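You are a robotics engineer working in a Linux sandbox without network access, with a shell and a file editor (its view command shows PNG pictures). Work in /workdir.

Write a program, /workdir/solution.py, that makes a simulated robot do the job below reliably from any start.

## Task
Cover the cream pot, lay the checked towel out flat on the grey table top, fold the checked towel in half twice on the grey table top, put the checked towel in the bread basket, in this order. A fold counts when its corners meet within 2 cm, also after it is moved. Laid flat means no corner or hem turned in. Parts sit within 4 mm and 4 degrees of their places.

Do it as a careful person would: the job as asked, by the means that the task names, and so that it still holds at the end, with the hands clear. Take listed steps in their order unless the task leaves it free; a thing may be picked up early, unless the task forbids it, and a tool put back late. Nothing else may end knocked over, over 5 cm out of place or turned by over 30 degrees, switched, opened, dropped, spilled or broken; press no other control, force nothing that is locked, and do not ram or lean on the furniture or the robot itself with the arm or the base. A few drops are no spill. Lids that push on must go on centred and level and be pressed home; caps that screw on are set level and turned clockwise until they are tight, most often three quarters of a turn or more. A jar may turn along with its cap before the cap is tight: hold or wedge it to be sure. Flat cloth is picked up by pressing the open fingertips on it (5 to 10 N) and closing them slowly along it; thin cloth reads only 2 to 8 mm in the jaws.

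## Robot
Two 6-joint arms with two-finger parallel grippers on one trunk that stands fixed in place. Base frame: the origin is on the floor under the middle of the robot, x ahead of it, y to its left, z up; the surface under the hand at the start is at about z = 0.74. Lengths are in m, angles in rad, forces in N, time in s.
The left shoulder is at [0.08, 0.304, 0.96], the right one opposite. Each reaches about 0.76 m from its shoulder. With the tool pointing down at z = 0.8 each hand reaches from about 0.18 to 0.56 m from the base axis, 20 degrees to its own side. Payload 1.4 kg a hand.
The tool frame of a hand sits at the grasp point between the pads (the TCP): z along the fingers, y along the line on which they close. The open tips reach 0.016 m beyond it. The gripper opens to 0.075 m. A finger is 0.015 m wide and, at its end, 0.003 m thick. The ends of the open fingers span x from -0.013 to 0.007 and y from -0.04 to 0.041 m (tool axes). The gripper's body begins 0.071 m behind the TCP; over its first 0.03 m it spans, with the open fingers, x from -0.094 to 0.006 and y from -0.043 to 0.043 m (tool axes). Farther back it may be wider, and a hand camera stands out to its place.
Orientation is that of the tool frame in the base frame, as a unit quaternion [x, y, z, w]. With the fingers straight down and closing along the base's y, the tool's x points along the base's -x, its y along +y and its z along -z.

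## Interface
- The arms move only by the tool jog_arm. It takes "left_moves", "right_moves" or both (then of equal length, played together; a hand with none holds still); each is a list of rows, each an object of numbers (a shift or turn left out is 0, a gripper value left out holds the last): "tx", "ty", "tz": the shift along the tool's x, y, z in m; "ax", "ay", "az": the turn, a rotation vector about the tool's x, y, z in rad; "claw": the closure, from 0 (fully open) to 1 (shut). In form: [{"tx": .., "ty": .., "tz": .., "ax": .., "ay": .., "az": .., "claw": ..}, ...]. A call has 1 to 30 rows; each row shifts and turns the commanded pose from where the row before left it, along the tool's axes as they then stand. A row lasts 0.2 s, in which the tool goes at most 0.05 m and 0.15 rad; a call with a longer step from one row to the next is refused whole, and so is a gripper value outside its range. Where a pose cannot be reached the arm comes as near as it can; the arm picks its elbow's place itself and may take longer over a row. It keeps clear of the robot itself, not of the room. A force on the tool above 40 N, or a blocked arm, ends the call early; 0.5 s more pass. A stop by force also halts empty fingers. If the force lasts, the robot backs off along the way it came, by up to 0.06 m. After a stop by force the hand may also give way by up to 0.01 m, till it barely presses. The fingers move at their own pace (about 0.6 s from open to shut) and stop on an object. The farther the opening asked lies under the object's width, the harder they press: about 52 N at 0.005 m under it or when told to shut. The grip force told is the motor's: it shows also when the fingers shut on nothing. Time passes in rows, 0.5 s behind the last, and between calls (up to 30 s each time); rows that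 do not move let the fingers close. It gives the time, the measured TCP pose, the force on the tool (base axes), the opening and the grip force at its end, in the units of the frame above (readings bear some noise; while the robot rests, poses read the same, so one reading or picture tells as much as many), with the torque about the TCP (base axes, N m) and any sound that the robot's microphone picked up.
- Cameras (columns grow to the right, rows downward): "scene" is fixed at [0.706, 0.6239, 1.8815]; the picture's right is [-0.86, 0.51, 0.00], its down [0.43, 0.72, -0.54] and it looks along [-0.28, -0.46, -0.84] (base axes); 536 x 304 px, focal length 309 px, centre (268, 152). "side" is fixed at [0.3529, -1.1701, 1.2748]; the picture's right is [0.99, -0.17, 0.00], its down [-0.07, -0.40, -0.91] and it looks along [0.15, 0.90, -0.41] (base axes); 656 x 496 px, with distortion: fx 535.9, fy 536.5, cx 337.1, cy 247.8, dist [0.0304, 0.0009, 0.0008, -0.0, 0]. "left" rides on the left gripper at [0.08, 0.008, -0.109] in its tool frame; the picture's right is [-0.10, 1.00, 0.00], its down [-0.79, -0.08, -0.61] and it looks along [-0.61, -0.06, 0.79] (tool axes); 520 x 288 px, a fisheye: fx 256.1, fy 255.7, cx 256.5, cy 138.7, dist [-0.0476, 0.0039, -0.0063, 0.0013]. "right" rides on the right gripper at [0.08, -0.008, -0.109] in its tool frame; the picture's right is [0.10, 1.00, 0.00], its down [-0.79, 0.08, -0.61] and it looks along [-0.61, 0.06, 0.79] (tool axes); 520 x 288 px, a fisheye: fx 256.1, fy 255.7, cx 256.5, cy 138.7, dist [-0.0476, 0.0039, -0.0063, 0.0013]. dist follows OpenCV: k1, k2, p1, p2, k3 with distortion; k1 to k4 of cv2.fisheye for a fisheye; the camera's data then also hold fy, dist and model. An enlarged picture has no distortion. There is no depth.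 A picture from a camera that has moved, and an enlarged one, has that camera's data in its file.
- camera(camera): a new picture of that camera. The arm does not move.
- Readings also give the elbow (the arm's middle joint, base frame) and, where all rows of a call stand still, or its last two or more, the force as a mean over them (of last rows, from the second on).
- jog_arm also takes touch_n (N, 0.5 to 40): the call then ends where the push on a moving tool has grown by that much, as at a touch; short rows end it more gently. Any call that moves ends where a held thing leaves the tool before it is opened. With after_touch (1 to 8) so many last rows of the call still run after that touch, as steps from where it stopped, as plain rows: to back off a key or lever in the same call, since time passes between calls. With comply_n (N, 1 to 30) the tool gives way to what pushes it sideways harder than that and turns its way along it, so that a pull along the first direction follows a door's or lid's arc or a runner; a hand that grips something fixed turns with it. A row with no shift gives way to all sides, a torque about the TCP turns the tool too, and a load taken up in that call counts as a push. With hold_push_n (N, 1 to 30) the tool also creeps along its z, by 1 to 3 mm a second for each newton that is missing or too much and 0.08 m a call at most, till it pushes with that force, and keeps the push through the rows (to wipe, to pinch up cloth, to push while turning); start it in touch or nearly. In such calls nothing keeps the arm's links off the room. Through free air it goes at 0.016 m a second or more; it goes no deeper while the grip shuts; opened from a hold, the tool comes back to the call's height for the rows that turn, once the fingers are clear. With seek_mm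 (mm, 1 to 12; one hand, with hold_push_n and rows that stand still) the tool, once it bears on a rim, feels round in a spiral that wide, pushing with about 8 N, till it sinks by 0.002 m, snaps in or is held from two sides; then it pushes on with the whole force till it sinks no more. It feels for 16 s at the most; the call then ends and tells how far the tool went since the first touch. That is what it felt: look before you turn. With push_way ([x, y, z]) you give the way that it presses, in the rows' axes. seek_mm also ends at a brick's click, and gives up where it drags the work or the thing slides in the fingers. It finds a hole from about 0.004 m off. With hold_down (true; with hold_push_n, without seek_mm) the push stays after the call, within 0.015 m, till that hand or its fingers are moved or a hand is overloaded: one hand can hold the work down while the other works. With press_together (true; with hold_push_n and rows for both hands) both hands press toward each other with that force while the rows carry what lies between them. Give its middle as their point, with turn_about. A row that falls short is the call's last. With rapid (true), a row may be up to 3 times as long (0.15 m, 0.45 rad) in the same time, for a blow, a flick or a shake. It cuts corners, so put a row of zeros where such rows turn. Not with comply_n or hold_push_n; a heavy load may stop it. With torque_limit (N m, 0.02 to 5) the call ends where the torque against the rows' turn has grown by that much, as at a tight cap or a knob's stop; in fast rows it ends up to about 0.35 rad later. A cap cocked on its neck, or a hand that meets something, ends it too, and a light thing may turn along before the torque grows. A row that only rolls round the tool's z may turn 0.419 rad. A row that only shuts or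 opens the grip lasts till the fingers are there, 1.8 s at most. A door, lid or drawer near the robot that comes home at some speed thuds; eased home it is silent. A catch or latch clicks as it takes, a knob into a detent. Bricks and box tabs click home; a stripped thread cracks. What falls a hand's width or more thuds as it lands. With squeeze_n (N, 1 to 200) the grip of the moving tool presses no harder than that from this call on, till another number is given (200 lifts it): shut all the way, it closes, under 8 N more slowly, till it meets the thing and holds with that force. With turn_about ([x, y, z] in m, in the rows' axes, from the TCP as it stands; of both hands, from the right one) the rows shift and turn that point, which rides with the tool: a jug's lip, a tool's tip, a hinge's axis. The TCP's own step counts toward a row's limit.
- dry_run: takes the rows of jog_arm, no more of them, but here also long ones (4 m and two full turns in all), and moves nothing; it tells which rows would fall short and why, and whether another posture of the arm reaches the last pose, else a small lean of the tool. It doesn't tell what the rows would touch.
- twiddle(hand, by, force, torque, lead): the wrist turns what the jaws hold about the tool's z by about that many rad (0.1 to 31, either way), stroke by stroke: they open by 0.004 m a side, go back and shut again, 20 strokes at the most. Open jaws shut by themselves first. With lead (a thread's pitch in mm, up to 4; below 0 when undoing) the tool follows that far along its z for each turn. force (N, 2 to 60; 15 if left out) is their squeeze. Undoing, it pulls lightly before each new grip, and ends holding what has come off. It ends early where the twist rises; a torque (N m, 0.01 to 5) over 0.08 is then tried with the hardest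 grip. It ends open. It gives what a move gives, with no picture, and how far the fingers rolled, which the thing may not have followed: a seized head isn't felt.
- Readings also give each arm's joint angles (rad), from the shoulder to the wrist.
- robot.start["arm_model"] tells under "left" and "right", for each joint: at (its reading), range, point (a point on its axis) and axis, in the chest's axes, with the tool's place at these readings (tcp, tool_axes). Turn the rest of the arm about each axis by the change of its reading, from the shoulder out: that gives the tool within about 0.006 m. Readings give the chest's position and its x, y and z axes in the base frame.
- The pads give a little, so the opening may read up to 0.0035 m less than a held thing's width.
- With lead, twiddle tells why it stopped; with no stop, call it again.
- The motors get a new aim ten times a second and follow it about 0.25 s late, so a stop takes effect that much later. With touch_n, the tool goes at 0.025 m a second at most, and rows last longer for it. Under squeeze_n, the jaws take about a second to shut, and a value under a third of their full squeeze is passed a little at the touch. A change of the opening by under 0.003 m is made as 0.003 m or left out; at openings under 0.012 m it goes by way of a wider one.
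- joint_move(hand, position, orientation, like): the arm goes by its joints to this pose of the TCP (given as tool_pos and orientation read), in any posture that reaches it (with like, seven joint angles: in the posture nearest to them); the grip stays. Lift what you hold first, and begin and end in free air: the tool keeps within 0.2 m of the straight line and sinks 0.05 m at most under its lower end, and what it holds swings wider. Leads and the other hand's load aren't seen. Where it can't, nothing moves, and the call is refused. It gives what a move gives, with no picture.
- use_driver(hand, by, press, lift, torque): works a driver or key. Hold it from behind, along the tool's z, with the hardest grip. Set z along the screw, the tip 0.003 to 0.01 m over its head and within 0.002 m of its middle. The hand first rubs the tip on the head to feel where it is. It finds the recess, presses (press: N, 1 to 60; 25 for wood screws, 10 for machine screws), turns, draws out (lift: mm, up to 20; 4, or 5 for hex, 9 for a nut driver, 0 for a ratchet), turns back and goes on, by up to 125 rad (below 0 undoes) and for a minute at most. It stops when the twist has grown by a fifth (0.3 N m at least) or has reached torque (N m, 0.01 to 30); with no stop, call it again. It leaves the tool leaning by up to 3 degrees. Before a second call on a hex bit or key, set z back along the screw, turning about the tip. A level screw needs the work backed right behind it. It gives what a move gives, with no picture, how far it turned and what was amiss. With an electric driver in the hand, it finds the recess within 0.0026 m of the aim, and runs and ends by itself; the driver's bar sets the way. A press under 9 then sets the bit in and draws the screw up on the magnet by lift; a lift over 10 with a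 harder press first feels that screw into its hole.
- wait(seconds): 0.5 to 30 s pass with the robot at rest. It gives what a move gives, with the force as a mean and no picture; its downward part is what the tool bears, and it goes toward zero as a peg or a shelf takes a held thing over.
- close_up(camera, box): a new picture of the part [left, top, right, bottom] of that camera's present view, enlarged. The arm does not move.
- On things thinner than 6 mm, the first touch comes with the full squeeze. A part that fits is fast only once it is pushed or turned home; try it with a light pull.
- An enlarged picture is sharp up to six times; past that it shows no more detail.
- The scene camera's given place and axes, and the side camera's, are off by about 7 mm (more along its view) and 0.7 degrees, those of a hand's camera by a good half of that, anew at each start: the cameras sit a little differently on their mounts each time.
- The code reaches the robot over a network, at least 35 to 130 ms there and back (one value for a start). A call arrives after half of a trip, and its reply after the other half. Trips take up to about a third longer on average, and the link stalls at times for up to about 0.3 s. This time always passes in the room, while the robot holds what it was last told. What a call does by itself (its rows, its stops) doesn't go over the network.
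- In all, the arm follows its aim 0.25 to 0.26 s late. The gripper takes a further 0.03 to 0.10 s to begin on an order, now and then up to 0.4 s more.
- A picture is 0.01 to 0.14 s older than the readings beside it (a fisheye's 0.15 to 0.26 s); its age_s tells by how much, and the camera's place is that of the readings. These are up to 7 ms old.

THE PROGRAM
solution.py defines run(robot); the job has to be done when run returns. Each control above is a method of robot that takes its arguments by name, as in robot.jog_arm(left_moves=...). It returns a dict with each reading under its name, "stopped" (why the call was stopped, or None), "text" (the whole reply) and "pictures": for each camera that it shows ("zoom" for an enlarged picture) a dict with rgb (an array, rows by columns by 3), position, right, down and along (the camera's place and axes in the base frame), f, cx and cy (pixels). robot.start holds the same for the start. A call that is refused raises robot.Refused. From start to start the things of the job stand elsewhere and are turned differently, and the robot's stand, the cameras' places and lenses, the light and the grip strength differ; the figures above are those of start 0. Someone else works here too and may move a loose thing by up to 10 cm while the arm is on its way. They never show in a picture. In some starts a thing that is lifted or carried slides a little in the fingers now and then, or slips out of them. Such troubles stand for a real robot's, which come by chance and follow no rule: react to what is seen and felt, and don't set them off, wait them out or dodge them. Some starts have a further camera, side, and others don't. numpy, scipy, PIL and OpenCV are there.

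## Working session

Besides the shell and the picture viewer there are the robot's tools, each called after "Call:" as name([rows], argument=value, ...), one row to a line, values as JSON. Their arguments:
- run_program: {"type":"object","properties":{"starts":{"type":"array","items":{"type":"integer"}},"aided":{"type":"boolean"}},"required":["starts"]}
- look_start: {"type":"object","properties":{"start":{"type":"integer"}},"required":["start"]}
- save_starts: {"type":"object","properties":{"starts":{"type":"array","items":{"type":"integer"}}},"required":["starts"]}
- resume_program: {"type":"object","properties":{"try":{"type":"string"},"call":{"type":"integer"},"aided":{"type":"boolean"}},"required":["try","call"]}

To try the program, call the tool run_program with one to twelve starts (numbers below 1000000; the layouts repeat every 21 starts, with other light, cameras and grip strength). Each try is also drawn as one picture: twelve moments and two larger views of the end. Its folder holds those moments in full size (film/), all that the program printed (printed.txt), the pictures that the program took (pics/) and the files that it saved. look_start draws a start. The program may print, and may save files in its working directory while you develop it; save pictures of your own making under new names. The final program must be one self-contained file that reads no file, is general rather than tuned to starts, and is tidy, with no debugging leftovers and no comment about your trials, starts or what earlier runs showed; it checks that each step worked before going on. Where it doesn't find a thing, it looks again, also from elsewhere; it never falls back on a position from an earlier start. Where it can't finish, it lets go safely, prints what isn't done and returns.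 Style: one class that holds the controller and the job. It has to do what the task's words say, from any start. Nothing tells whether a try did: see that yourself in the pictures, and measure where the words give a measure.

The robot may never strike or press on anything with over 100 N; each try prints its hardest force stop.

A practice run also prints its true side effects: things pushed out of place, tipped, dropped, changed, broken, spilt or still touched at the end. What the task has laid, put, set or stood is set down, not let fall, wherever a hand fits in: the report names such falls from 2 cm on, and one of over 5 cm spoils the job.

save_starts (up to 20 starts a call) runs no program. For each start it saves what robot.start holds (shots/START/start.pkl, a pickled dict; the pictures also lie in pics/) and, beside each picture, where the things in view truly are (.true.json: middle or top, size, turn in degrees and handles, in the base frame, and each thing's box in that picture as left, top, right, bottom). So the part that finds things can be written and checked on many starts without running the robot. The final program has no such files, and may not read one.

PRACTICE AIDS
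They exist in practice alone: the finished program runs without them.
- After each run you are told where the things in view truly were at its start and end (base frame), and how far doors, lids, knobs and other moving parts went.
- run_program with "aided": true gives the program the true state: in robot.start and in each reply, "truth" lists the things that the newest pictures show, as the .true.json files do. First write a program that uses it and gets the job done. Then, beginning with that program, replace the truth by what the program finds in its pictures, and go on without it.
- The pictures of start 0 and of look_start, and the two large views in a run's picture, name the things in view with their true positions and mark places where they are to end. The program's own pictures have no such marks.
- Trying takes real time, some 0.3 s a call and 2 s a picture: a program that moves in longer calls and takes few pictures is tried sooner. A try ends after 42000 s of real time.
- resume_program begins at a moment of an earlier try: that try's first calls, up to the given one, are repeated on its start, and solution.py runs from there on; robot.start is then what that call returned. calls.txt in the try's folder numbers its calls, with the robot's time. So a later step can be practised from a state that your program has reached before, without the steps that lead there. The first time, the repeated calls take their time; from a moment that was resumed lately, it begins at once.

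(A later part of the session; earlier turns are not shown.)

```bash
cd /workdir && cat src/00_head.py src/10_motion.py
```

```text
"""Cover the cream pot, lay the towel out flat, fold it twice and put it in the bread basket.

A place of a hand is six numbers: x, y, z of its fingertips, the heading (the way its camera
faces, seen from above) and the lean of the fingers toward that heading and to the left of it.
"""
import itertools
from types import SimpleNamespace

import cv2
import numpy as np
from scipy import ndimage
from scipy.optimize import least_squares
from scipy.spatial.transform import Rotation

HANDS = ("left", "right")
OTHER = {"left": "right", "right": "left"}
SIDE = {"left": 1.0, "right": -1.0}
UP = np.array([0.0, 0.0, 1.0])

# The robot.
SHOULDER = {"left": np.array([0.06, 0.3, 0.96]), "right": np.array([0.06, -0.3, 0.96])}
SHOULDER_OUT, UPPER_ARM, FOREARM, FOREARM_BEND, WRIST = 0.02, 0.264, 0.2522, 0.2402, 0.074
WRIST_TO_TCP = np.array([0.044, 0.0, 0.1663])
JOINT_LOW = np.array([-2.4, -1.4, 0.78, -1.42, -1.4, -1.95])
JOINT_HIGH = np.array([2.4, 1.95, 2.95, 1.42, 1.4, 1.95])
POINTING_DOWN = np.diag([-1.0, 1.0, -1.0])
FULL_OPENING = 0.075
FINGERTIP = np.array([0.003, 0.0, 0.016])
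BULGES = np.array([[0.085, 0.0, -0.16], [0.085, 0.0, -0.11], [0.0, 0.06, -0.055], [0.0, -0.06, -0.055], [-0.044, 0.0, -0.24]])
UNDERSIDE = np.array([[x, y, z] for x, z in ((-0.094, -0.071), (-0.06, -0.065), (-0.03, -0.025), (0.0, -0.071), (0.1, -0.11))
                      for y in (-0.04, 0.0, 0.04)])
TRUNK_FRONT, TRUNK_TOP = 0.18, 0.93
WIDE_BOX = [90, 0, 430, 200]
FINGER_PEAKS = np.array([[0.0055, -0.0397, 0.016], [0.0055, 0.0397, 0.016]])

# The things.
TABLE_Z = 0.74
TOWEL_LONG, TOWEL_SHORT = 0.47, 0.33
INSET, RIDGE = 0.021, 0.033
HEAP_HANG, CORNER_HANG, LEAST_SPAN, LANE = 0.41, 0.555, 0.37, -0.17
BASKET_HALF, BASKET_TOP = np.array([0.1525, 0.1175]), 0.785
TABLE_HALF, BOARD_HALF = np.array([0.345, 0.595]), np.array([0.047, 0.095])
SIGNS = np.array([[1, 1], [1, -1], [-1, -1], [-1, 1]])

# The pot and its lid: rings of (radius, height) from where the two meet. A pose is x, y, z and two tilts.
POT = ((0.0365, -0.05), (0.037, -0.002), (0.036, 0.0))
LID = ((0.029, -0.007), (0.037, 0.0005), (0.0368, 0.0025), (0.011, 0.027), (0.0085, 0.03))
LID_ON_POT = POT[:1] + LID[1:]
LID_IN_HAND = ((0.011, 0.03), (0.0305, -0.007), *LID[1:3])
POT_RIM, KNOB = 0.803, 0.023

# The map of the table: a grid of points in the base frame.
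CELL = 0.002
GRID = np.stack(np.meshgrid(np.arange(0, 1, CELL), np.arange(-1, 1, CELL), indexing="ij"), -1)


def turn(vector):
    """Rotation matrix of a rotation vector."""
    return cv2.Rodrigues(np.asarray(vector, float))[0]


def turn_between(first, second):
    """Rotation vector, in the axes of the first orientation, that leads to the second."""
    return Rotation.from_matrix(first.T @ second).as_rotvec()


def norm(vectors):
    return np.linalg.norm(vectors, axis=-1)


def unit(vectors):
    return vectors / (norm(vectors)[..., None] + 1e-12)


def bearing(vector):
    return np.arctan2(vector[1], vector[0])


def way(angle):
    return np.array([np.cos(angle), np.sin(angle)])


def wrap(angle):
    return (angle + np.pi) % (2 * np.pi) - np.pi


def at_height(points, z):
    points = np.asarray(points, float)[..., :2]
    return np.concatenate([points, np.full(points.shape[:-1] + (1,), z)], -1)


def across(vector):
    return np.array([-vector[1], vector[0]])


def place_at(point, height, heading, lean=0.0, cant=0.0):
    """The place at some height over a point of the table."""
    return np.r_[point[:2], TABLE_Z + height, heading, lean, cant]


def shifted(place, step=(0, 0), rise=0.0):
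    return place + np.r_[step, rise, 0, 0, 0]


def axes_at(place):
    return turn(place[3] * UP) @ turn([place[5], -place[4], 0]) @ POINTING_DOWN


def round_body(shape, pose):
    """Points on the rings of a round thing."""
    ring = way(np.linspace(0, 2 * np.pi, 48, endpoint=False)).T
    return pose[:3] + np.array([at_height(radius * ring, z) for radius, z in shape]) @ turn([*pose[3:], 0]).T


def silhouette(view, points):
    """The pixels of a view that a convex thing with these points covers."""
    pixels = project(view, points).reshape(-1, 2).clip(-3000, 3000).astype(np.int32)
    return cv2.fillConvexPoly(np.zeros(view["rgb"].shape[:2], np.uint8), cv2.convexHull(pixels), 1) > 0


def disc(radius):
    """A round window on the map."""
    return cv2.getStructuringElement(cv2.MORPH_ELLIPSE, (2 * round(radius / CELL) + 1,) * 2)


def on_map(values, points):
    return ndimage.map_coordinates(values, np.moveaxis((points - GRID[0, 0]) / CELL, -1, 0), order=0)


def tool_pose(hand, joints):
    """Forward kinematics: position and axes of the tool."""
    swing, shoulder, elbow, pitch, sideways, roll = joints
    slopes = np.array([shoulder, shoulder + elbow - FOREARM_BEND, shoulder + elbow + pitch])
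    links = np.array([UPPER_ARM, FOREARM, WRIST])
    plane = turn(swing * UP)
    axes = plane @ turn([0, slopes[2], 0]) @ turn([-sideways, 0, 0]) @ turn(roll * UP)
    wrist = plane @ [SHOULDER_OUT + links @ np.sin(slopes), 0, links @ np.cos(slopes)]
    return SHOULDER[hand] + wrist + axes @ WRIST_TO_TCP, axes


def joint_angles(hand, position, axes):
    """Inverse kinematics; beyond its reach the arm comes out straight."""
    wrist = position - axes @ WRIST_TO_TCP - SHOULDER[hand]
    swing = bearing(wrist)
    local = turn(-swing * UP) @ axes
    slope = np.arctan2(local[0, 2], local[2, 2]) % (2 * np.pi)
    unrolled = np.array([np.cos(slope), 0, -np.sin(slope)]) @ local
    out = np.hypot(*wrist[:2]) - SHOULDER_OUT - WRIST * np.sin(slope)
    high = wrist[2] - WRIST * np.cos(slope)
    bend = np.arccos(np.clip((out**2 + high**2 - UPPER_ARM**2 - FOREARM**2) / (2 * UPPER_ARM * FOREARM), -1, 1))
    shoulder = np.arctan2(out, high) - np.arctan2(FOREARM * np.sin(bend), UPPER_ARM + FOREARM * np.cos(bend))
    elbow = bend + FOREARM_BEND
    return np.array([swing, shoulder, elbow, slope - shoulder - elbow,
                     np.arcsin(np.clip(local[1, 2], -1, 1)), -bearing(unrolled)])


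def project(view, points):
    """Pixels at which points of the room appear in a view; points behind it land far outside."""
    x, y, z = np.moveaxis((np.asarray(points, float) - view["position"]) @ view["axes"], -1, 0)
    if view.get("model") == "fisheye":
        radius = np.hypot(x, y) + 1e-9
        angle = np.minimum(np.arctan2(radius, z), 1.4)
        scale = angle * np.polyval([*view["dist"][::-1], 1], angle**2) / radius
    else:
        scale = 1 / np.maximum(z, 1e-3)
    return np.stack([view["cx"] + view["f"] * x * scale, view["cy"] + view.get("fy", view["f"]) * y * scale], -1) - 0.5


def sight_lines(view, pixels):
    """Unit directions, in the camera's axes, in which pixels look."""
    flat = (np.asarray(pixels, float) + 0.5 - [view["cx"], view["cy"]]) / [view["f"], view.get("fy", view["f"])]
    radius = norm(flat)[..., None]
    angle = np.arctan(radius)
    if view.get("model") == "fisheye":
        for _ in range(8):
            angle = radius / np.polyval([*view["dist"][::-1], 1], angle**2)
    return np.concatenate([unit(flat) * np.sin(angle), np.cos(angle)], -1)


class TowelJob:
    """The controller of both arms and the job that it does with them."""

    def __init__(self, robot):
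        self.robot = robot
        self.state = robot.start
        self.joint_error = {hand: np.zeros(6) for hand in HANDS}
        self.base_error = {hand: np.zeros(3) for hand in HANDS}
        self.aimed = {hand: self.reading(hand) for hand in HANDS}
        self.place = {hand: np.r_[position + axes @ FINGERTIP, bearing(-axes[:, 0]), 0, 0]
                      for hand, (position, axes) in self.aimed.items()}
        self.table_middle, self.table_turn, self.centre = None, 0.0, 0.0
        self.pot = self.lid = self.basket = self.basket_edge = self.board_edge = None
        self.told_mount, self.mount, self.backward, self.likeness = {}, {}, {}, {}
        for hand, (position, axes) in self.aimed.items():
            picture = robot.start["pictures"][hand]
            self.told_mount[hand] = self.mount[hand] = (
                (picture["position"] - position) @ axes,
                axes.T @ np.c_[picture["right"], picture["down"], picture["along"]])

    def reading(self, hand):
        return (np.array(self.state[hand + "_tool_pos"]),
                Rotation.from_quat(self.state[hand + "_orientation"]).as_matrix())

    def opening(self, hand):
        return self.state[hand + "_grip_width"]

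    def corrected(self, hand, position, axes, sign=1):
        """The true pose for a reading of the tool or, with sign -1, the reading for a true pose."""
        shift = self.base_error[hand]
        joints = joint_angles(hand, position - shift * (sign < 0), axes)
        moved, axes = tool_pose(hand, joints + sign * self.joint_error[hand])
        return position + moved - tool_pose(hand, joints)[0] + sign * shift, axes

    def pose(self, hand):
        return self.corrected(hand, *self.reading(hand))

    def fingertips(self, hand):
        position, axes = self.pose(hand)
        return position + axes @ FINGERTIP

    def in_reach(self, hand, point, axes):
        """Whether the fingertips can be at a point with the joints in range and the hand clear of things."""
        position = point - axes @ FINGERTIP - self.base_error[hand]
        joints = joint_angles(hand, position, axes) - self.joint_error[hand]
        bulges = position + BULGES @ axes.T
        underside = np.maximum(point, [-9, -9, TABLE_Z]) + (UNDERSIDE - FINGERTIP) @ axes.T
        return bool((joints > JOINT_LOW).all() and (joints < JOINT_HIGH).all()
                    and (bulges[:, 0] + np.maximum(bulges[:, 2] - TRUNK_TOP, 0) > TRUNK_FRONT).all()
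                    and (underside[:, 2] > self.skyline(underside)).all())

    def skyline(self, points):
        """How high the covered pot and the basket's rim stand at some points, with a margin."""
        heights = np.zeros(len(points))
        if self.pot is not None and self.covered():
            heights = np.interp(norm(points[:, :2] - self.pot[:2]), [0.025, 0.05, 0.07], [0.845, 0.822, 0.7])
        if self.basket is not None:
            heights = np.maximum(heights, (abs(self.off_basket(points)) < 0.02) * (BASKET_TOP + 0.005))
        return heights

    def off_basket(self, points):
        """How far points lie outside the basket's rim, seen from above."""
        along = way(self.basket[2])
        return (abs((points[..., :2] - self.basket[:2]) @ np.c_[along, across(along)]) - BASKET_HALF).max(-1)

    def orientation(self, hand, place, slack=2.0):
        """The tool's axes at a place, tilted by up to slack outward or toward the trunk as the reach needs."""
        axes = axes_at(place)
        outward = np.r_[way(bearing(place[:2] - SHOULDER[hand][:2]) - np.pi / 2), 0]
        for extra in np.arange(0, slack + 0.01, 0.025):
            for tilted in (turn(outward * extra) @ axes, turn([0, min(extra, 0.8), 0]) @ axes):
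                if self.in_reach(hand, place[:3], tilted):
                    return tilted
        return None

    def tilt_needed(self, hand, place):
        axes = self.orientation(hand, place)
        return np.inf if axes is None else np.arccos(np.clip(-axes[2, 2], -1, 1))

    def command(self, hand, place):
        """The reading of the tool that puts the hand at a place or, too near the trunk, a little ahead of it."""
        for ahead in np.arange(6) * 0.01:
            axes = self.orientation(hand, shifted(place, (ahead, 0)))
            if axes is not None:
                return self.corrected(hand, place[:3] + [ahead, 0, 0] - axes @ FINGERTIP, axes, -1)
        raise RuntimeError(f"the {hand} hand cannot reach {place[:3].round(2)}")

    def move(self, routes, pace=0.048, claw=None, rest=0, **options):
        """Take one or both hands, in step, along lists of places."""
        routes = {hand: np.vstack([self.place[hand], route]) for hand, route in routes.items()}
        legs = np.diff(list(routes.values()), axis=1)
        counts = np.maximum(norm(legs[..., :3]) / pace, norm(legs[..., 3:]) / max(0.135, 2.8 * pace)).max(0).astype(int) + 1
        marks = np.concatenate([leg + np.arange(1, count + 1) / count for leg, count in enumerate(counts)])
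        paths = {}
        for hand, route in routes.items():
            places = np.array([np.interp(marks, range(len(route)), column) for column in route.T]).T
            paths[hand] = [self.command(hand, place) for place in places]
            paths[hand] += paths[hand][-1:] * rest
        for hand, route in routes.items():
            self.place[hand] = route[-1].copy()
        self.follow(paths, claw, **options)

    def follow(self, paths, claw=None, **options):
        """Send poses, in terms of the readings, as rows; claw is one closure or one for each pose."""
        count = len(next(iter(paths.values())))
        claws = [None] * count if claw is None else np.broadcast_to(claw, count)
        rows, stride = {hand: [] for hand in paths}, 3 if options.get("rapid") else 1
        for index in range(count):
            steps = {hand: (path[index][0] - self.aimed[hand][0], turn_between(self.aimed[hand][1], path[index][1]))
                     for hand, path in paths.items()}
            parts = int(max(max(norm(shift) / 0.0498, norm(spin) / 0.148) for shift, spin in steps.values()) / stride) + 1
            for hand, (shift, spin) in steps.items():
                for part in range(parts):
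                    step = np.r_[shift @ self.aimed[hand][1] @ turn(spin * part / parts), spin] / parts
                    row = dict(zip(("tx", "ty", "tz", "ax", "ay", "az"), step.round(6).tolist()))
                    rows[hand].append(row if claws[index] is None else {**row, "claw": float(claws[index])})
                self.aimed[hand] = paths[hand][index]
        for first in range(0, len(rows[hand]), 30):
            self.state = self.robot.jog_arm(**{hand + "_moves": rows[hand][first:first + 30] for hand in rows}, **options)
            if self.state["stopped"] or "out of reach" in self.state["text"]:
                for hand in paths:
                    self.take_stock(hand)
                raise RuntimeError(f"a move fell short ({self.state['stopped'] or 'out of reach'})")
        for hand in paths:
            if self.place[hand][2] > TABLE_Z:
                self.track(hand)

    def take_stock(self, hand):
        """Start anew from where a hand has come to rest."""
        axes = self.pose(hand)[1]
        outward = bearing(self.fingertips(hand)[:2] - SHOULDER[hand][:2])
        heading = outward + wrap(bearing(axes[:, 1]) - np.pi / 2 - outward)
        self.aimed[hand] = self.reading(hand)
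        self.place[hand] = np.r_[self.fingertips(hand), heading, np.arctan2(axes[:2, 2] @ way(heading), -axes[2, 2]), 0]

    def track(self, hand):
        """Draw the believed command toward the reading: sag and pressing set the two apart unseen."""
        position, axes = self.reading(hand)
        shift, spin = self.aimed[hand][0] - position, turn_between(axes, self.aimed[hand][1])
        self.aimed[hand] = (position + np.clip(0.8 * shift, -0.005, 0.005), axes @ turn(np.clip(0.8 * spin, -0.02, 0.02)))

    def settle(self, hands, within=0.002, tries=3):
        """Make up for the joints' friction till the hands are at their places."""
        for _ in range(tries):
            paths = {}
            for hand in hands:
                wanted, (position, axes) = self.command(hand, self.place[hand]), self.reading(hand)
                if norm(wanted[0] - position) > within:
                    paths[hand] = [(self.aimed[hand][0] + wanted[0] - position,
                                    wanted[1] @ axes.T @ self.aimed[hand][1])] * 2
            if not paths:
                return
            self.follow(paths)

    def nudge(self, steps, pace=0.012, **options):
        """Shift hands by a step each in short rows, keeping what settling has made up."""
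        shares = np.linspace(0, 1, int(max(map(norm, steps.values())) / pace) + 2)[1:]
        paths = {}
        for hand, step in steps.items():
            position, axes = self.aimed[hand]
            self.place[hand][:3] += step
            paths[hand] = [(position + share * step, axes) for share in shares]
        self.follow(paths, **options)

    def lift(self, hands, height, **options):
        self.move({hand: [shifted(self.place[hand], rise=height)] for hand in hands}, **options)

    def grip(self, hands, width, **options):
        self.follow({hand: [self.aimed[hand]] for hand in hands}, 1 - width / FULL_OPENING, **options)

    def spot(self, ahead, aside):
        """A point on the table, measured from its middle away from the robot and to the left."""
        return self.table_middle + ahead * way(self.table_turn) + aside * across(way(self.table_turn))

    def on_table(self, points):
        """The reverse of spot."""
        return (points[..., :2] - self.table_middle) @ np.c_[way(self.table_turn), across(way(self.table_turn))]

    def station(self, hand, ahead, aside, height, heading=None, lean=0.0):
        """A place over the table; with no heading the hand faces away from its shoulder."""
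        point = self.spot(ahead, aside)
        heading = bearing(point - SHOULDER[hand][:2]) if heading is None else self.table_turn + heading
        return place_at(point, height, heading, lean)

    def park(self, hand):
        """Take an empty hand up and out of the other's way."""
        aside = place_at([0.3, 0.42 * SIDE[hand]], 0.28, 0.3 * SIDE[hand], 0.2)
        if norm(self.place[hand] - aside) > 0.001:
            self.move({hand: [self.raised(hand), aside]}, claw=0)

    def raised(self, hand):
        """The place over a hand at which it is clear of everything on the table."""
        return shifted(self.place[hand], rise=max(TABLE_Z + 0.13 - self.place[hand][2], 0))
```

```bash
cd /workdir && cat src/20_camera.py src/25_things.py
```

```text
    # ------------------------------------------------------------------ cameras and their calibration

    def view_of(self, camera, picture):
        """A picture with its camera's pose, corrected if the camera rides on a hand."""
        view = dict(picture, camera=camera, axes=np.c_[picture["right"], picture["down"], picture["along"]])
        if camera in HANDS:
            offset, tilt = self.told_mount[camera]
            axes = Rotation.from_matrix(view["axes"] @ tilt.T).as_matrix()
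            view.update(reading=(view["position"] - axes @ offset, axes), opening=self.opening(camera))
            self.locate(view)
        return view

    def locate(self, view):
        position, axes = view["tool"] = self.corrected(view["camera"], *view["reading"])
        offset, tilt = self.mount[view["camera"]]
        view.update(position=position + axes @ offset, axes=axes @ tilt)

    def look(self, camera, box=None):
        if box is None:
            return self.view_of(camera, self.robot.camera(camera=camera)["pictures"][camera])
        return self.view_of(camera, self.robot.close_up(camera=camera, box=box)["pictures"]["zoom"])

    def look_at(self, hand, point, radius):
        """A hand's enlarged picture of what lies within a radius of a point."""
        view = dict(self.robot.start["pictures"][hand], camera=hand, reading=self.reading(hand))
        self.locate(view)
        size = np.array(view["rgb"].shape[1::-1])
        middle, half = np.clip(project(view, point[:3]), 0, size), radius * view["f"] / norm(point[:3] - view["position"])
        return self.look(hand, np.clip([middle - half, middle + half], 0, size).astype(int).ravel().tolist())

    def regard(self, hand, point, distance, swing=0.0):
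        """Point the fingers at something from a distance, so that the camera sees it clear of them."""
        for lean in np.arange(0, 1, 0.05):
            place = np.r_[point[:3], bearing(point[:2] - SHOULDER[hand][:2]) + swing, lean, 0]
            place[:3] -= distance * axes_at(place)[:, 2]
            if self.orientation(hand, place, 0.1) is not None:
                break
        self.move({hand: [self.raised(hand), place]}, claw=0, rest=2)

    @staticmethod
    def gripper_in(views):
        """What stays dark in all of a hand's views: its own gripper and the rim of the lens."""
        light = np.percentile([view["rgb"].max(2) for view in views], 80, axis=0)
        return light < 0.62 * np.median(light[:90, 130:390])

    @staticmethod
    def finger_peaks(gripper):
        """The two pixels at which the open fingers end."""
        labels = ndimage.label(gripper)[0]
        rows, columns = np.nonzero(labels[:200, 120:400] == np.bincount(labels[gripper]).argmax())
        peaks = []
        for half in (columns < 140, columns >= 140):
            top = half & (rows <= rows[half].min() + 1)
            peaks.append([120 + columns[top].mean(), rows[half].min() - 0.5])
        return np.array(peaks)

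    @staticmethod
    def matches(views, grippers):
        """Rows of two views' numbers and their sight lines to one and the same feature."""
        sift = cv2.SIFT_create(900, contrastThreshold=0.015)
        features = []
        for view in views:
            grey = cv2.resize(cv2.cvtColor(view["rgb"], cv2.COLOR_RGB2GRAY), None, fx=2, fy=2, interpolation=cv2.INTER_CUBIC)
            free = ~ndimage.binary_dilation(grippers[view["camera"]], iterations=5)
            points, marks = sift.detectAndCompute(grey, cv2.resize(free.astype(np.uint8), None, fx=2, fy=2))
            pixels = (np.array([point.pt for point in points]) - 0.75) / 2
            features.append((sight_lines(view, pixels), np.sqrt(marks / marks.sum(1, keepdims=True))))
        rows = []
        for first, second in itertools.combinations(range(len(views)), 2):
            (lines, marks), (other_lines, other_marks) = features[first], features[second]
            unlike = 1 - marks @ other_marks.T
            best, two = unlike.argmin(1), np.partition(unlike, 1, axis=1)
            sure = np.flatnonzero((two[:, 0] < 0.52 * two[:, 1]) & (unlike.argmin(0)[best] == np.arange(len(best))))
            if len(sure) >= 8:
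                rows += [np.r_[first, second, lines[k], other_lines[best[k]]] for k in sure[::len(sure) // 60 + 1]]
        return np.array(rows).reshape(-1, 8)

    def calibrate(self, views):
        """Fit the joints' zero errors and the cameras' mounts so that sight lines to a feature meet.

        Returns the number of features that agree in the end.
        """
        own = {hand: [view for view in views if view["camera"] == hand] for hand in HANDS}
        grippers = {hand: self.gripper_in(own[hand]) for hand in HANDS}
        peaks = {hand: self.finger_peaks(grippers[hand]) for hand in HANDS}
        pairs = self.matches(views, grippers)
        first, second = pairs[:, :2].astype(int).T
        spread = np.r_[0.005, 0.01, 0.01, 0.05, 0.05, 0.05, [0.02] * 3, [0.003] * 3, [0.005] * 3]

        def misses(guess):
            for hand, errors in zip(HANDS, guess.reshape(2, -1) * spread):
                self.joint_error[hand], self.base_error[hand] = errors[:6], errors[6:9]
                self.mount[hand] = self.told_mount[hand][0] + errors[9:12], self.told_mount[hand][1] @ turn(errors[12:])
            for view in views:
                self.locate(view)
            places, axes = (np.array([view[key] for view in views]) for key in ("position", "axes"))
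            one = np.einsum("nij,nj->ni", axes[first], pairs[:, 2:5])
            two = np.einsum("nij,nj->ni", axes[second], pairs[:, 5:8])
            base = unit(places[second] - places[first])
            across = np.cross(base, one)
            return (across * two).sum(1) / np.hypot(norm(across), norm(np.cross(base, two))) * views[0]["f"]

        def cost(guess, scale):
            miss = misses(guess)
            terms = [0.6 * np.sign(miss) * np.sqrt(np.log1p((miss / scale)**2)), guess]
            for hand in HANDS:
                view = own[hand][0]
                seen = project(view, view["tool"][0] + FINGER_PEAKS @ view["tool"][1].T) - peaks[hand]
                drift = np.mean([view["tool"][0] - view["reading"][0] for view in own[hand]], 0)
                terms += [3 * np.tanh(seen.ravel() / 6) * 2, drift / 0.002]
            return np.concatenate(terms)

        guess = np.zeros(2 * len(spread))
        for scale in (8, 2, 0.6):
            guess = least_squares(cost, guess, args=(scale,), max_nfev=7).x
        return int((abs(misses(guess)) < 1).sum())

    def survey(self):
        """Look over the table from several postures with both hands, calibrate on these views and find the things."""
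        views = []
        for rise in (0, 0.04, 0.08):
            for x, y, z, heading, lean in ((0.33, 0.3, 1.03, 1.2, 0), (0.3, 0.3, 1.06, -0.2, 0.25), (0.43, 0.17, 1.07, -0.5, 0.6),
                                           (0.43, 0.14, 0.93, 0.1, 0.3), (0.41, 0.33, 0.93, -0.7, 0.3), (0.29, 0.22, 0.94, -0.3, 0.35),
                                           (0.33, 0.22, 0.99, 0.1, 0), (0.35, 0.24, 1.02, -1.4, 0)):
                self.move({hand: [[x, (y + rise) * SIDE[hand], z + rise / 2, heading * SIDE[hand], lean, 0]] for hand in HANDS}, claw=0, rest=2)
                views += [self.look(hand) for hand in HANDS]
            agreeing = self.calibrate(views[-32:])
            self.note("calibrated", agreeing)
            shown = views[-16:] + [self.look("scene")]
            self.pot, self.lid = self.blue_things(views[-16:])
            if agreeing > 150 and self.find_table(shown) and self.find_basket(shown) and self.lid is not None:
                self.find_board(shown)
                self.centre = np.clip(self.on_table(np.array([0.4, 0.0]))[1], 0.26, 0.345)
                return
        raise RuntimeError("the table, the basket or the pot is not to be seen")

    # ------------------------------------------------------------------ finding the table, the basket, the pot and its lid

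    @staticmethod
    def blueness(view):
        logs = np.log(cv2.GaussianBlur(view["rgb"].astype(np.float32), (0, 0), 0.8) + 6)
        return logs[..., 2] - logs[..., 0]

    def blue_in(self, view, margin):
        """The pixels that are bluer than the grey things by a margin."""
        blue = self.blueness(view)
        lit = view["rgb"][..., 2] > 0.42 * np.median(view["rgb"][..., 2][abs(blue - 0.1) < 0.25])
        return lit & (blue > np.median(blue[abs(blue - 0.1) < 0.25]) + margin)

    def mapped(self, view, values, height):
        """A picture's values laid on the map at some height, and where the picture shows the map at all."""
        pixels = project(view, at_height(GRID, height)).astype(np.float32)
        seen = cv2.remap(1 - self.hidden(view), pixels, None, cv2.INTER_NEAREST) > 0
        return cv2.remap(values.astype(np.float32), pixels, None, cv2.INTER_LINEAR, borderMode=cv2.BORDER_REPLICATE), seen

    def find_rectangle(self, views, height, half, belongs, guess, reach):
        """Middle and turn of a rectangle, and how well it shows.

        belongs tells, from 0 to 1, which points are of it, given their blueness and lightness beside the table's.
        """
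        votes, weights = 0, 0.2
        for view in views:
            blue, seen = self.mapped(view, self.blueness(view), height)
            light = self.mapped(view, np.log(view["rgb"].mean(2) + 6), height)[0]
            bare = seen & (norm(GRID - [0.5, 0.05]) < 0.2) & (abs(blue - 0.15) < 0.35)
            if bare.sum() > 500:
                weight = seen * (0.3 / norm(at_height(GRID, height) - view["position"]))
                vote = belongs(blue - np.median(blue[bare]), light - np.median(light[bare]))
                # What stands high enlarges a thing in some views, so a vote against counts more.
                weight *= 2 - 1.5 * vote
                votes, weights = votes + weight * (2 * vote - 1), weights + weight
        sides = np.repeat(1j**np.arange(4), 24)
        outline = sides * (1 + 1j * np.tile(np.linspace(-0.85, 0.85, 24), 4))
        outline = outline.real * half[0] + 1j * outline.imag * half[1]
        best, lever = np.array(guess, float), np.array([1, 1, 1 / max(half)])
        for step in (0.02, 0.005, 0.001):
            blurred = ndimage.gaussian_filter(votes / weights, (0.4 * step + 0.002) / CELL)
            poses = best + np.array(list(itertools.product(*(np.arange(-far, far + 1e-6, size) for far, size in zip(reach, step * lever)))))
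            scores = 0
            for sign in (1, -1):
                points = poses[:, :1] + 1j * poses[:, 1:2] + np.exp(1j * poses[:, 2:]) * (outline - sign * (step + 0.004) * sides)
                scores += sign * on_map(blurred, np.stack([points.real, points.imag], -1)).mean(1) / 2
            best, reach = poses[scores.argmax()], 1.2 * step * lever
        return best, scores.max()

    def find_table(self, views):
        pose, shown = self.find_rectangle(views, TABLE_Z, TABLE_HALF, lambda blue, light: np.exp(-(blue / 0.11)**2 - (light / 0.9)**4), [0.6, 0, 0], [0.2, 0.5, 1])
        self.table_middle, self.table_turn = pose[:2], pose[2]
        self.note("table", pose, round(shown, 2))
        return shown > 0.1

    def find_wooden(self, views, height, half, guess, reach):
        """A wooden rectangle's pose, its corners on the table, and whether it shows."""
        pose, shown = self.find_rectangle(views, height, half, lambda blue, _: np.clip(-2 * blue - 0.3, 0, 1), np.r_[guess, self.table_turn], reach)
        return pose, self.on_table(pose[:2] + (SIGNS * half) @ np.array([way(pose[2]), across(way(pose[2]))])), shown > 0.15

    def find_basket(self, views):
        pose, corners, shows = self.find_wooden(views, BASKET_TOP, BASKET_HALF, self.spot(-0.05, 0), [0.25, 0.5, 0.8])
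        self.note("basket", pose, shows)
        if shows:
            self.basket, self.basket_edge = pose, corners[:, 1].max()
        return shows

    def find_board(self, views):
        pose, corners, shows = self.find_wooden(views, TABLE_Z + 0.006, BOARD_HALF, self.pot[:2], [0.06, 0.1, 0.45])
        self.board_edge = corners[:, 0].min() if shows else self.on_table(self.pot)[0] - 0.05
        self.note("board", pose, self.board_edge, shows)

    def agreed(self, views, masks, height, radius):
        """How well the views agree, for each point of the map, that a disc at some height lies within their masks."""
        maps = [self.mapped(view, mask, height) for view, mask in zip(views, masks)]
        share = sum(values * seen for values, seen in maps) / np.maximum(sum(seen for _, seen in maps), 2)
        return cv2.filter2D(share**2, -1, disc(radius) / disc(radius).sum())

    def blue_things(self, views):
        """Rough poses of the pot and of its lid, from where all views agree on solid blue or on cream within blue."""
        blues = [self.blue_in(view, 0.35) for view in views]
        solids = [blue.astype(np.uint8) for blue in blues]
        for solid in solids:
            for contour in cv2.findContours(solid, cv2.RETR_EXTERNAL, cv2.CHAIN_APPROX_SIMPLE)[0]:
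                cv2.fillConvexPoly(solid, cv2.convexHull(contour), 1)
        low, high = (self.agreed(views, solids, height, 0.028) for height in (TABLE_Z + 0.017, POT_RIM - 0.012))
        cream = low * self.agreed(views, [solid & ~blue for solid, blue in zip(solids, blues)], POT_RIM - 0.008, 0.016)
        is_open = cream.max() > 0.15
        best = np.unravel_index((low * high + 3 * is_open * cream).argmax(), low.shape)
        pot = np.r_[GRID[best], POT_RIM, 0, 0]
        if high[best] < 0.15:
            return None, None
        if not is_open:
            return pot, pot.copy()
        others = [solid & ~silhouette(view, round_body(POT, pot)) for view, solid in zip(views, solids)]
        low = self.agreed(views, others, TABLE_Z + 0.017, 0.028) * (norm(GRID - pot[:2]) > 0.06)
        self.note("blue", pot[:2], GRID.reshape(-1, 2)[low.argmax()], np.array([high[best], cream.max(), low.max()]))
        return pot, np.r_[GRID.reshape(-1, 2)[low.argmax()], TABLE_Z + 0.013, 0, 0] if low.max() > 0.3 else None

    def fit_round(self, views, shape, guess, tilting, rising=0.01, cover=None):
        """Fit a round blue thing to its outlines. Returns its pose and the share of the outlines that fits.

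        The first ring shows badly, so an outline counts only where another ring is outermost.
        tilting and rising tell how unsure the guess is; cover holds the points of a thing in front.
        """
        ways = way(np.linspace(0, 2 * np.pi, 48, endpoint=False))
        spread = np.r_[0.02, 0.02, rising, tilting, tilting, [0.002 * (len(views) > 1)] * 3 * len(views)]
        scales = [view["f"] / norm(view["position"] - guess[:3]) for view in views]
        covers = [self.hidden(view) > 0 if cover is None else ndimage.binary_dilation(silhouette(view, cover), iterations=6) for view in views]
        masks = [ndimage.binary_opening(self.blue_in(view, 0.27) & ~covered, iterations=2) for view, covered in zip(views, covers)]

        def bodies(errors):
            return round_body(shape, guess + (errors * spread)[:5]) + (errors * spread)[5:].reshape(-1, 1, 1, 3)

        def misses(errors):
            return np.concatenate([((project(view, body) @ ways).max((0, 1)) - bound)[usable] / scale
                                   for view, body, scale, (bound, usable) in zip(views, bodies(errors), scales, bounds)])

        def cost(errors, margin):
            miss = misses(errors)
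            return np.r_[np.sign(miss) * np.sqrt(np.log1p((6 * miss / margin)**2)), errors]

        errors = np.zeros(len(spread))
        for margin in (0.015, 0.012, 0.008, 0.005, 0.003):
            bounds = []
            for view, mask, covered, body, scale in zip(views, masks, covers, bodies(errors), scales):
                blot = np.argwhere(mask & (ndimage.distance_transform_edt(~silhouette(view, body)) < margin * scale))[:, ::-1]
                if len(blot) < 100:
                    return guess, 0.0
                pixels = project(view, body).reshape(-1, 2)
                outermost = (pixels @ ways).argmax(0)
                in_sight = ndimage.map_coordinates(ndimage.binary_erosion(~covered, iterations=3), pixels[outermost].T[::-1], order=0)
                bounds.append(((blot @ ways).max(0) + 0.5, in_sight & (outermost >= body.shape[1])))
            errors = least_squares(cost, errors, args=(margin,), max_nfev=15).x
        return guess + (errors * spread)[:5], (abs(misses(errors)) < 0.0012).sum() / max(len(misses(errors)), 14 * len(views))
```

```bash
cd /workdir && cat src/30_sight.py src/35_lid.py
```

```text
    # ------------------------------------------------------------------ seeing the towel

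    def hidden(self, view, for_cloth=False):
        """The pixels of a hand's view that show its own gripper or, when looking for cloth, the pot."""
        height, width = view["rgb"].shape[:2]
        if view["camera"] not in HANDS:
            return np.zeros((height, width), np.uint8)
        position, axes = view["tool"]
        lines = sight_lines(view, np.stack(np.meshgrid(np.arange(width), np.arange(height)), -1)) @ view["axes"].T @ axes
        lens = (view["position"] - position) @ axes
        hits = lens + lines * (FINGERTIP[2] - lens[2]) / np.maximum(lines[..., 2:], 0.01)
        back, aside = 0.01 - hits[..., 0], abs(hits[..., 1]) - view["opening"] / 2
        mask = ((back > 0) & (aside > -0.004 - 0.1 * back) & (aside < 0.009 + 1.25 * back) | (back > 0.09)).astype(np.uint8)
        if for_cloth and (self.pot[:3] - view["position"]) @ view["axes"][:, 2] > 0.06:
            mask |= silhouette(view, round_body(((0.046, -0.06), (0.046, 0.01), (0.02, 0.04)), self.pot))
        return mask

    def from_above(self, views):
        """A map of the table's log colours, less those of its bare top, and where they were seen."""
        points = at_height(GRID, TABLE_Z)
        inside = (abs(self.on_table(GRID)) < TABLE_HALF + 0.03).all(-1)
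        colours, nearest = np.zeros(points.shape, np.float32), np.full(inside.shape, 0.8)
        for view in views:
            pixels = project(view, points).astype(np.float32)
            logs = np.log(cv2.GaussianBlur(view["rgb"].astype(np.float32), (0, 0), 1.2) + 6)
            logs = cv2.remap(logs, pixels, None, cv2.INTER_LINEAR, borderMode=cv2.BORDER_REPLICATE)
            seen = inside & (cv2.remap(1 - self.hidden(view, True), pixels, None, cv2.INTER_NEAREST) > 0)
            seen &= logs.max(-1) > np.median(logs[seen]) - 0.9
            blue = logs[..., 2] - logs[..., 0]
            change = cv2.blur(abs(blue - cv2.blur(blue, (15, 15))), (9, 9))
            bare = seen & (change <= np.percentile(change[seen], 15))
            distance = norm(points - view["position"])
            better = seen & (distance < nearest)
            colours[better], nearest[better] = logs[better] - np.median(logs[bare], axis=0), distance[better]
        return colours, nearest < 0.8

    def towel_in(self, views):
        """The towel's outline on the map, with its area, its corners and the lie of its checks."""
        colours, seen = self.from_above(views)
        tint, blue = colours @ [0.75, -2, 1.25], colours @ [-1, 0, 1]
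        stripes = cv2.morphologyEx(((tint > 0.05) & (blue > 0.02)).astype(np.uint8), cv2.MORPH_OPEN, disc(0.002))
        white = (blue < -0.04) & (blue > -0.3) & (colours[..., 0] > -0.1) & (cv2.dilate(stripes, disc(0.016)) > 0)
        white &= (abs(self.on_table(GRID)) < TABLE_HALF - 0.004).all(-1)
        mask = cv2.morphologyEx(stripes, cv2.MORPH_CLOSE, disc(0.014)) | white
        mask = cv2.morphologyEx(cv2.morphologyEx(mask, cv2.MORPH_CLOSE, disc(0.004)), cv2.MORPH_OPEN, disc(0.002))
        labels = ndimage.label(ndimage.binary_fill_holes(mask))[0]
        votes = np.bincount(labels[(blue > 0.3) & (labels > 0)], minlength=1)
        if votes.max() < 40:
            raise RuntimeError("the towel is not in view")
        mask = labels == votes.argmax()
        along, both, aside = (ndimage.gaussian_filter(np.clip(tint, -0.1, 0.3), 2.5, order) for order in ((2, 0), (1, 1), (0, 2)))
        bend = (along - aside + 2j * both) * mask
        weave = ndimage.gaussian_filter(bend**2, 6) / (ndimage.gaussian_filter(abs(bend)**2, 6) + 1e-7)
        towel = SimpleNamespace(mask=mask, seen=seen, colours=colours, weave=weave, points=GRID[mask],
                                area=mask.sum() * CELL**2 / (TOWEL_LONG * TOWEL_SHORT))
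        towel.corners = self.corners_of(towel)
        return towel

    def corners_of(self, towel):
        """The points of an outline, each with its tip, the way into the cloth and how like a hemmed corner it is."""
        window = disc(0.03).astype(np.float32)
        share = cv2.filter2D((towel.mask | ~towel.seen).astype(np.float32), -1, window / window.sum())
        share = np.where(towel.mask & ~ndimage.binary_erosion(towel.mask), share, 1)
        corners = []
        for index in np.argwhere((share < 0.39) & (share == ndimage.minimum_filter(share, 21))):
            tip = GRID[tuple(index)]
            inward = unit(towel.points[norm(towel.points - tip) < 0.04].mean(0) - tip)
            weave = on_map(towel.weave, tip + np.outer([0.025, 0.04, 0.055], inward)).mean()
            likeness = -(weave * np.exp(-4j * bearing(inward))).real - 10 * max(abs(share[tuple(index)] - 0.26) - 0.02, 0)
            free = self.off_basket(tip) > 0.025 and (abs(self.on_table(tip + 0.02 * inward)) < TABLE_HALF).all()
            if free and all(norm(corner.tip - tip) > 0.02 for corner in corners):
                corners.append(SimpleNamespace(tip=tip, inward=inward, likeness=likeness))
        return corners

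    def overlook(self, aside=None):
        """Look across the working part of the table, each hand from its own side."""
        aside, views = self.centre if aside is None else aside, []
        limits = self.on_table(np.array([[0.4, -0.46], [0.4, 0.48]]))[:, 1]
        for lean in (-0.05, 0.33):
            self.move({hand: [self.raised(hand), self.station(hand, -0.19, np.clip(aside + 0.22 * SIDE[hand], *limits), 0.3, -1.4 * SIDE[hand], lean)]
                       for hand in HANDS}, claw=0, rest=2)
            views += [self.look(hand, WIDE_BOX) for hand in HANDS]
        return self.towel_in(views)

    @staticmethod
    def outermost(towel, points, direction):
        """The one of some points of the towel that lies farthest in a direction, taken as a corner."""
        tip = points[(points @ direction).argmax()]
        return SimpleNamespace(tip=tip, inward=unit(towel.points[norm(towel.points - tip) < 0.04].mean(0) - tip), likeness=0)

    def same_corner(self, towel, corner):
        """A corner as a new look at the towel shows it."""
        found = [seen for seen in towel.corners if norm(seen.tip - corner.tip) < 0.05]
        if found:
            return min(found, key=lambda seen: norm(seen.tip - corner.tip))
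        near = towel.points[norm(towel.points - corner.tip) < 0.08]
        if len(near) < 200:
            raise RuntimeError("the corner is not where it was")
        return self.outermost(towel, near, -corner.inward)

    @staticmethod
    def rectangle_of(towel):
        """The corners of the rectangle round the towel, and how far the cloth stays off each."""
        box = cv2.boxPoints(cv2.minAreaRect(towel.points.astype(np.float32))).astype(float)
        return box, np.array([norm(towel.points - corner).min() for corner in box])

    # ------------------------------------------------------------------ covering the pot

    def inspect_pot(self, hand):
        """Look at the pot and its lid from three sides and measure their poses. Tells whether both were found."""
        views, middle = [], (self.pot + self.lid)[:3] / 2
        for swing in (-0.6, 0.6, 0):
            self.regard(hand, middle, 0.13, swing)
            views.append(self.look_at(hand, middle, 0.07 + norm(self.pot[:2] - self.lid[:2]) * 0.6))
        pot, lid = self.blue_things(views)
        if lid is None:
            return False
        if lid[2] < POT_RIM:
            (pot, pot_fits), (lid, lid_fits) = self.fit_round(views, POT, pot, 0.001), self.fit_round(views, LID, lid, 0.2)
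            lid_fits *= lid[2] < POT_RIM - 0.025
        else:
            pot = self.pot if norm(self.pot[:2] - pot[:2]) < 0.04 else pot
            (lid, lid_fits), pot_fits = self.fit_round(views, LID_ON_POT, pot, 0.2), 1
        self.note("inspected", pot, lid, round(pot_fits, 2), round(lid_fits, 2))
        if min(pot_fits, lid_fits) > 0.6 and abs(pot[2] - POT_RIM) < 0.012 and norm(lid[3:]) < 0.5:
            self.pot, self.lid = pot, lid
            return True
        return False

    def covered(self):
        return norm(self.lid[:2] - self.pot[:2]) < 0.013 and abs(self.lid[2] - self.pot[2]) < 0.007 and norm(self.lid[3:]) < 0.07

    def knob_place(self, hand, lid, lean, back=0.0):
        """The place at which the pads close on the knob, with the fingers leaning by so much against the lid's axis."""
        heading = bearing(lid[:2] - SHOULDER[hand][:2])
        place = np.r_[lid[:3] + turn([*lid[3:], 0]) @ (KNOB * UP), heading, lean - lid[3:] @ across(way(heading)), lid[3:] @ way(heading)]
        place[:3] += axes_at(place) @ [0.004, 0, 0.01 - back]
        return place

    def take_lid(self, hand):
        """Grip the lid by its knob and lift it. Returns the fingers' lean against it and its place in the tool's axes."""
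        for _ in range(3):
            demands = ((self.lid, 4), (self.pot + [0, 0, 0.02, 0, 0], 2))
            lean = min(np.arange(0.5, 1.01, 0.025), key=lambda lean: lean + sum(
                weight * (self.orientation(hand, self.knob_place(hand, pose, lean - 0.025), 0) is None) for pose, weight in demands))
            place = self.knob_place(hand, self.lid, lean, 0.04)
            self.move({hand: [shifted(place, rise=0.03), place]}, pace=0.03, claw=0.3)
            self.settle([hand])
            lid, fits = self.fit_round([self.look_at(hand, self.lid, 0.08)], LID if self.lid[2] < POT_RIM - 0.015 else LID_ON_POT, self.lid, 0.02)
            self.note("lid near", lid, round(fits, 2), round(lean, 2))
            moved, self.lid = norm(lid[:3] - self.lid[:3]), lid
            if fits < 0.7 or moved > 0.03:
                raise RuntimeError("the lid is not where it was")
            if moved < 0.008:
                break
        self.move({hand: [self.knob_place(hand, self.lid, lean)]}, pace=0.012)
        self.settle([hand], 0.0015)
        self.grip([hand], 0)
        self.note("lid grip", self.opening(hand), self.fingertips(hand) - self.place[hand][:3])
        position, axes = self.pose(hand)
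        self.lift([hand], 0.03, pace=0.015)
        if not 0.016 < self.opening(hand) < 0.025:
            raise RuntimeError("the jaws do not hold the knob")
        return lean, (self.lid[:3] - position) @ axes * [1, 0, 1]

    def set_lid(self, hand, lean, held, bias):
        """Measure the lid in the jaws, hold it over the pot, measure the pot under it and ease it down."""
        def place_for(point):
            place = np.r_[point, bearing(point - SHOULDER[hand]), lean, 0]
            axes = self.orientation(hand, place)
            place[:3] += (axes_at(place) if axes is None else axes) @ (FINGERTIP - held)
            return place

        def held_pose():
            position, axes = self.pose(hand)
            return np.r_[position + axes @ held, 0, 0]

        aside = across(unit(self.pot[:2] - SHOULDER[hand][:2]))
        place = place_for(self.pot[:3] + np.r_[np.copysign(0.095, aside @ (self.lid - self.pot)[:2]) * aside, 0.03])
        self.move({hand: [shifted(self.place[hand], rise=max(place[2] - self.place[hand][2], 0)), place]}, pace=0.03, rest=2)
        lid, fits = self.fit_round([self.look_at(hand, held_pose(), 0.06)], LID_IN_HAND, held_pose(), 0.02)
        self.note("lid held", lid, round(fits, 2), (lid - held_pose())[:3] @ self.pose(hand)[1])
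        if fits < 0.5 or self.opening(hand) < 0.01:
            raise RuntimeError("the lid has slipped")
        held = held + (lid - held_pose())[:3] @ self.pose(hand)[1]
        for _ in range(3):
            seat = place_for(self.pot[:3] + np.r_[bias, 0])
            self.move({hand: [shifted(seat, rise=0.035), shifted(seat, rise=0.024)]}, pace=0.02)
            self.settle([hand], 0.001, 2)
            pot, fits = self.fit_round([self.look_at(hand, self.pot, 0.065)], POT, self.pot, 0.001, 0.001, round_body(LID, held_pose()))
            self.note("pot near", pot, round(fits, 2), (pot - self.pot)[:3] * 1000)
            moved = norm(pot - self.pot)
            if fits < (0.5 if moved > 0.005 else 0.15):
                raise RuntimeError("the pot is not where it was")
            self.pot = pot
            if moved < 0.005:
                break
        seat = place_for(self.pot[:3] + np.r_[bias, 0])
        for rise in (0.02, 0.016, 0.012, 0.009, 0.006, 0.003, 0, -0.003):
            self.place[hand] = shifted(seat, rise=rise)
            self.settle([hand], 0, 1)
            self.note("lid down", (self.fingertips(hand) - seat[:3]) * 1000)
            if rise < 0.005 and self.fingertips(hand)[2] > self.place[hand][2] + 0.0045:
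                break
        self.lid = self.pot.copy()

    def cover_pot(self):
        bias, home = np.zeros(2), None
        for _ in range(8):
            hand = min(HANDS, key=lambda hand: norm(self.lid[:3] - SHOULDER[hand]))
            self.park(OTHER[hand])
            if not self.inspect_pot(hand):
                self.search_pot(hand)
                continue
            if self.covered():
                return self.park(hand)
            if self.lid[2] > POT_RIM - 0.015:
                # A lid that catches on the rim has to go toward its low side.
                bias = bias / 2 - 0.002 * unit(across(self.lid[3:]))
            else:
                home = self.lid
            try:
                self.set_lid(hand, *self.take_lid(hand), bias)
            except RuntimeError as setback:
                self.note("TROUBLE lid", setback)
                if self.holds(hand):
                    self.lid = self.lid if home is None else home
                    self.move({hand: [shifted(self.knob_place(hand, self.lid, self.place[hand][4]), rise=rise) for rise in (0.08, 0.002)]}, pace=0.02)
            self.take_stock(hand)
            self.grip([hand], 0.05)
            back = -0.04 * axes_at(self.place[hand])[:, 2]
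            self.move({hand: [shifted(self.place[hand], back[:2], back[2] + 0.005)]}, pace=0.02)
        raise RuntimeError("the lid does not sit on the pot")

    def search_pot(self, hand):
        """Look for the pot and its lid from higher up and all round where they were."""
        views = [self.look("scene")]
        for swing in (-0.7, 0, 0.7):
            self.regard(hand, self.pot[:3], 0.2, swing)
            views.append(self.look(hand))
        pot, lid = self.blue_things(views)
        if lid is not None:
            self.pot, self.lid = pot, lid
```

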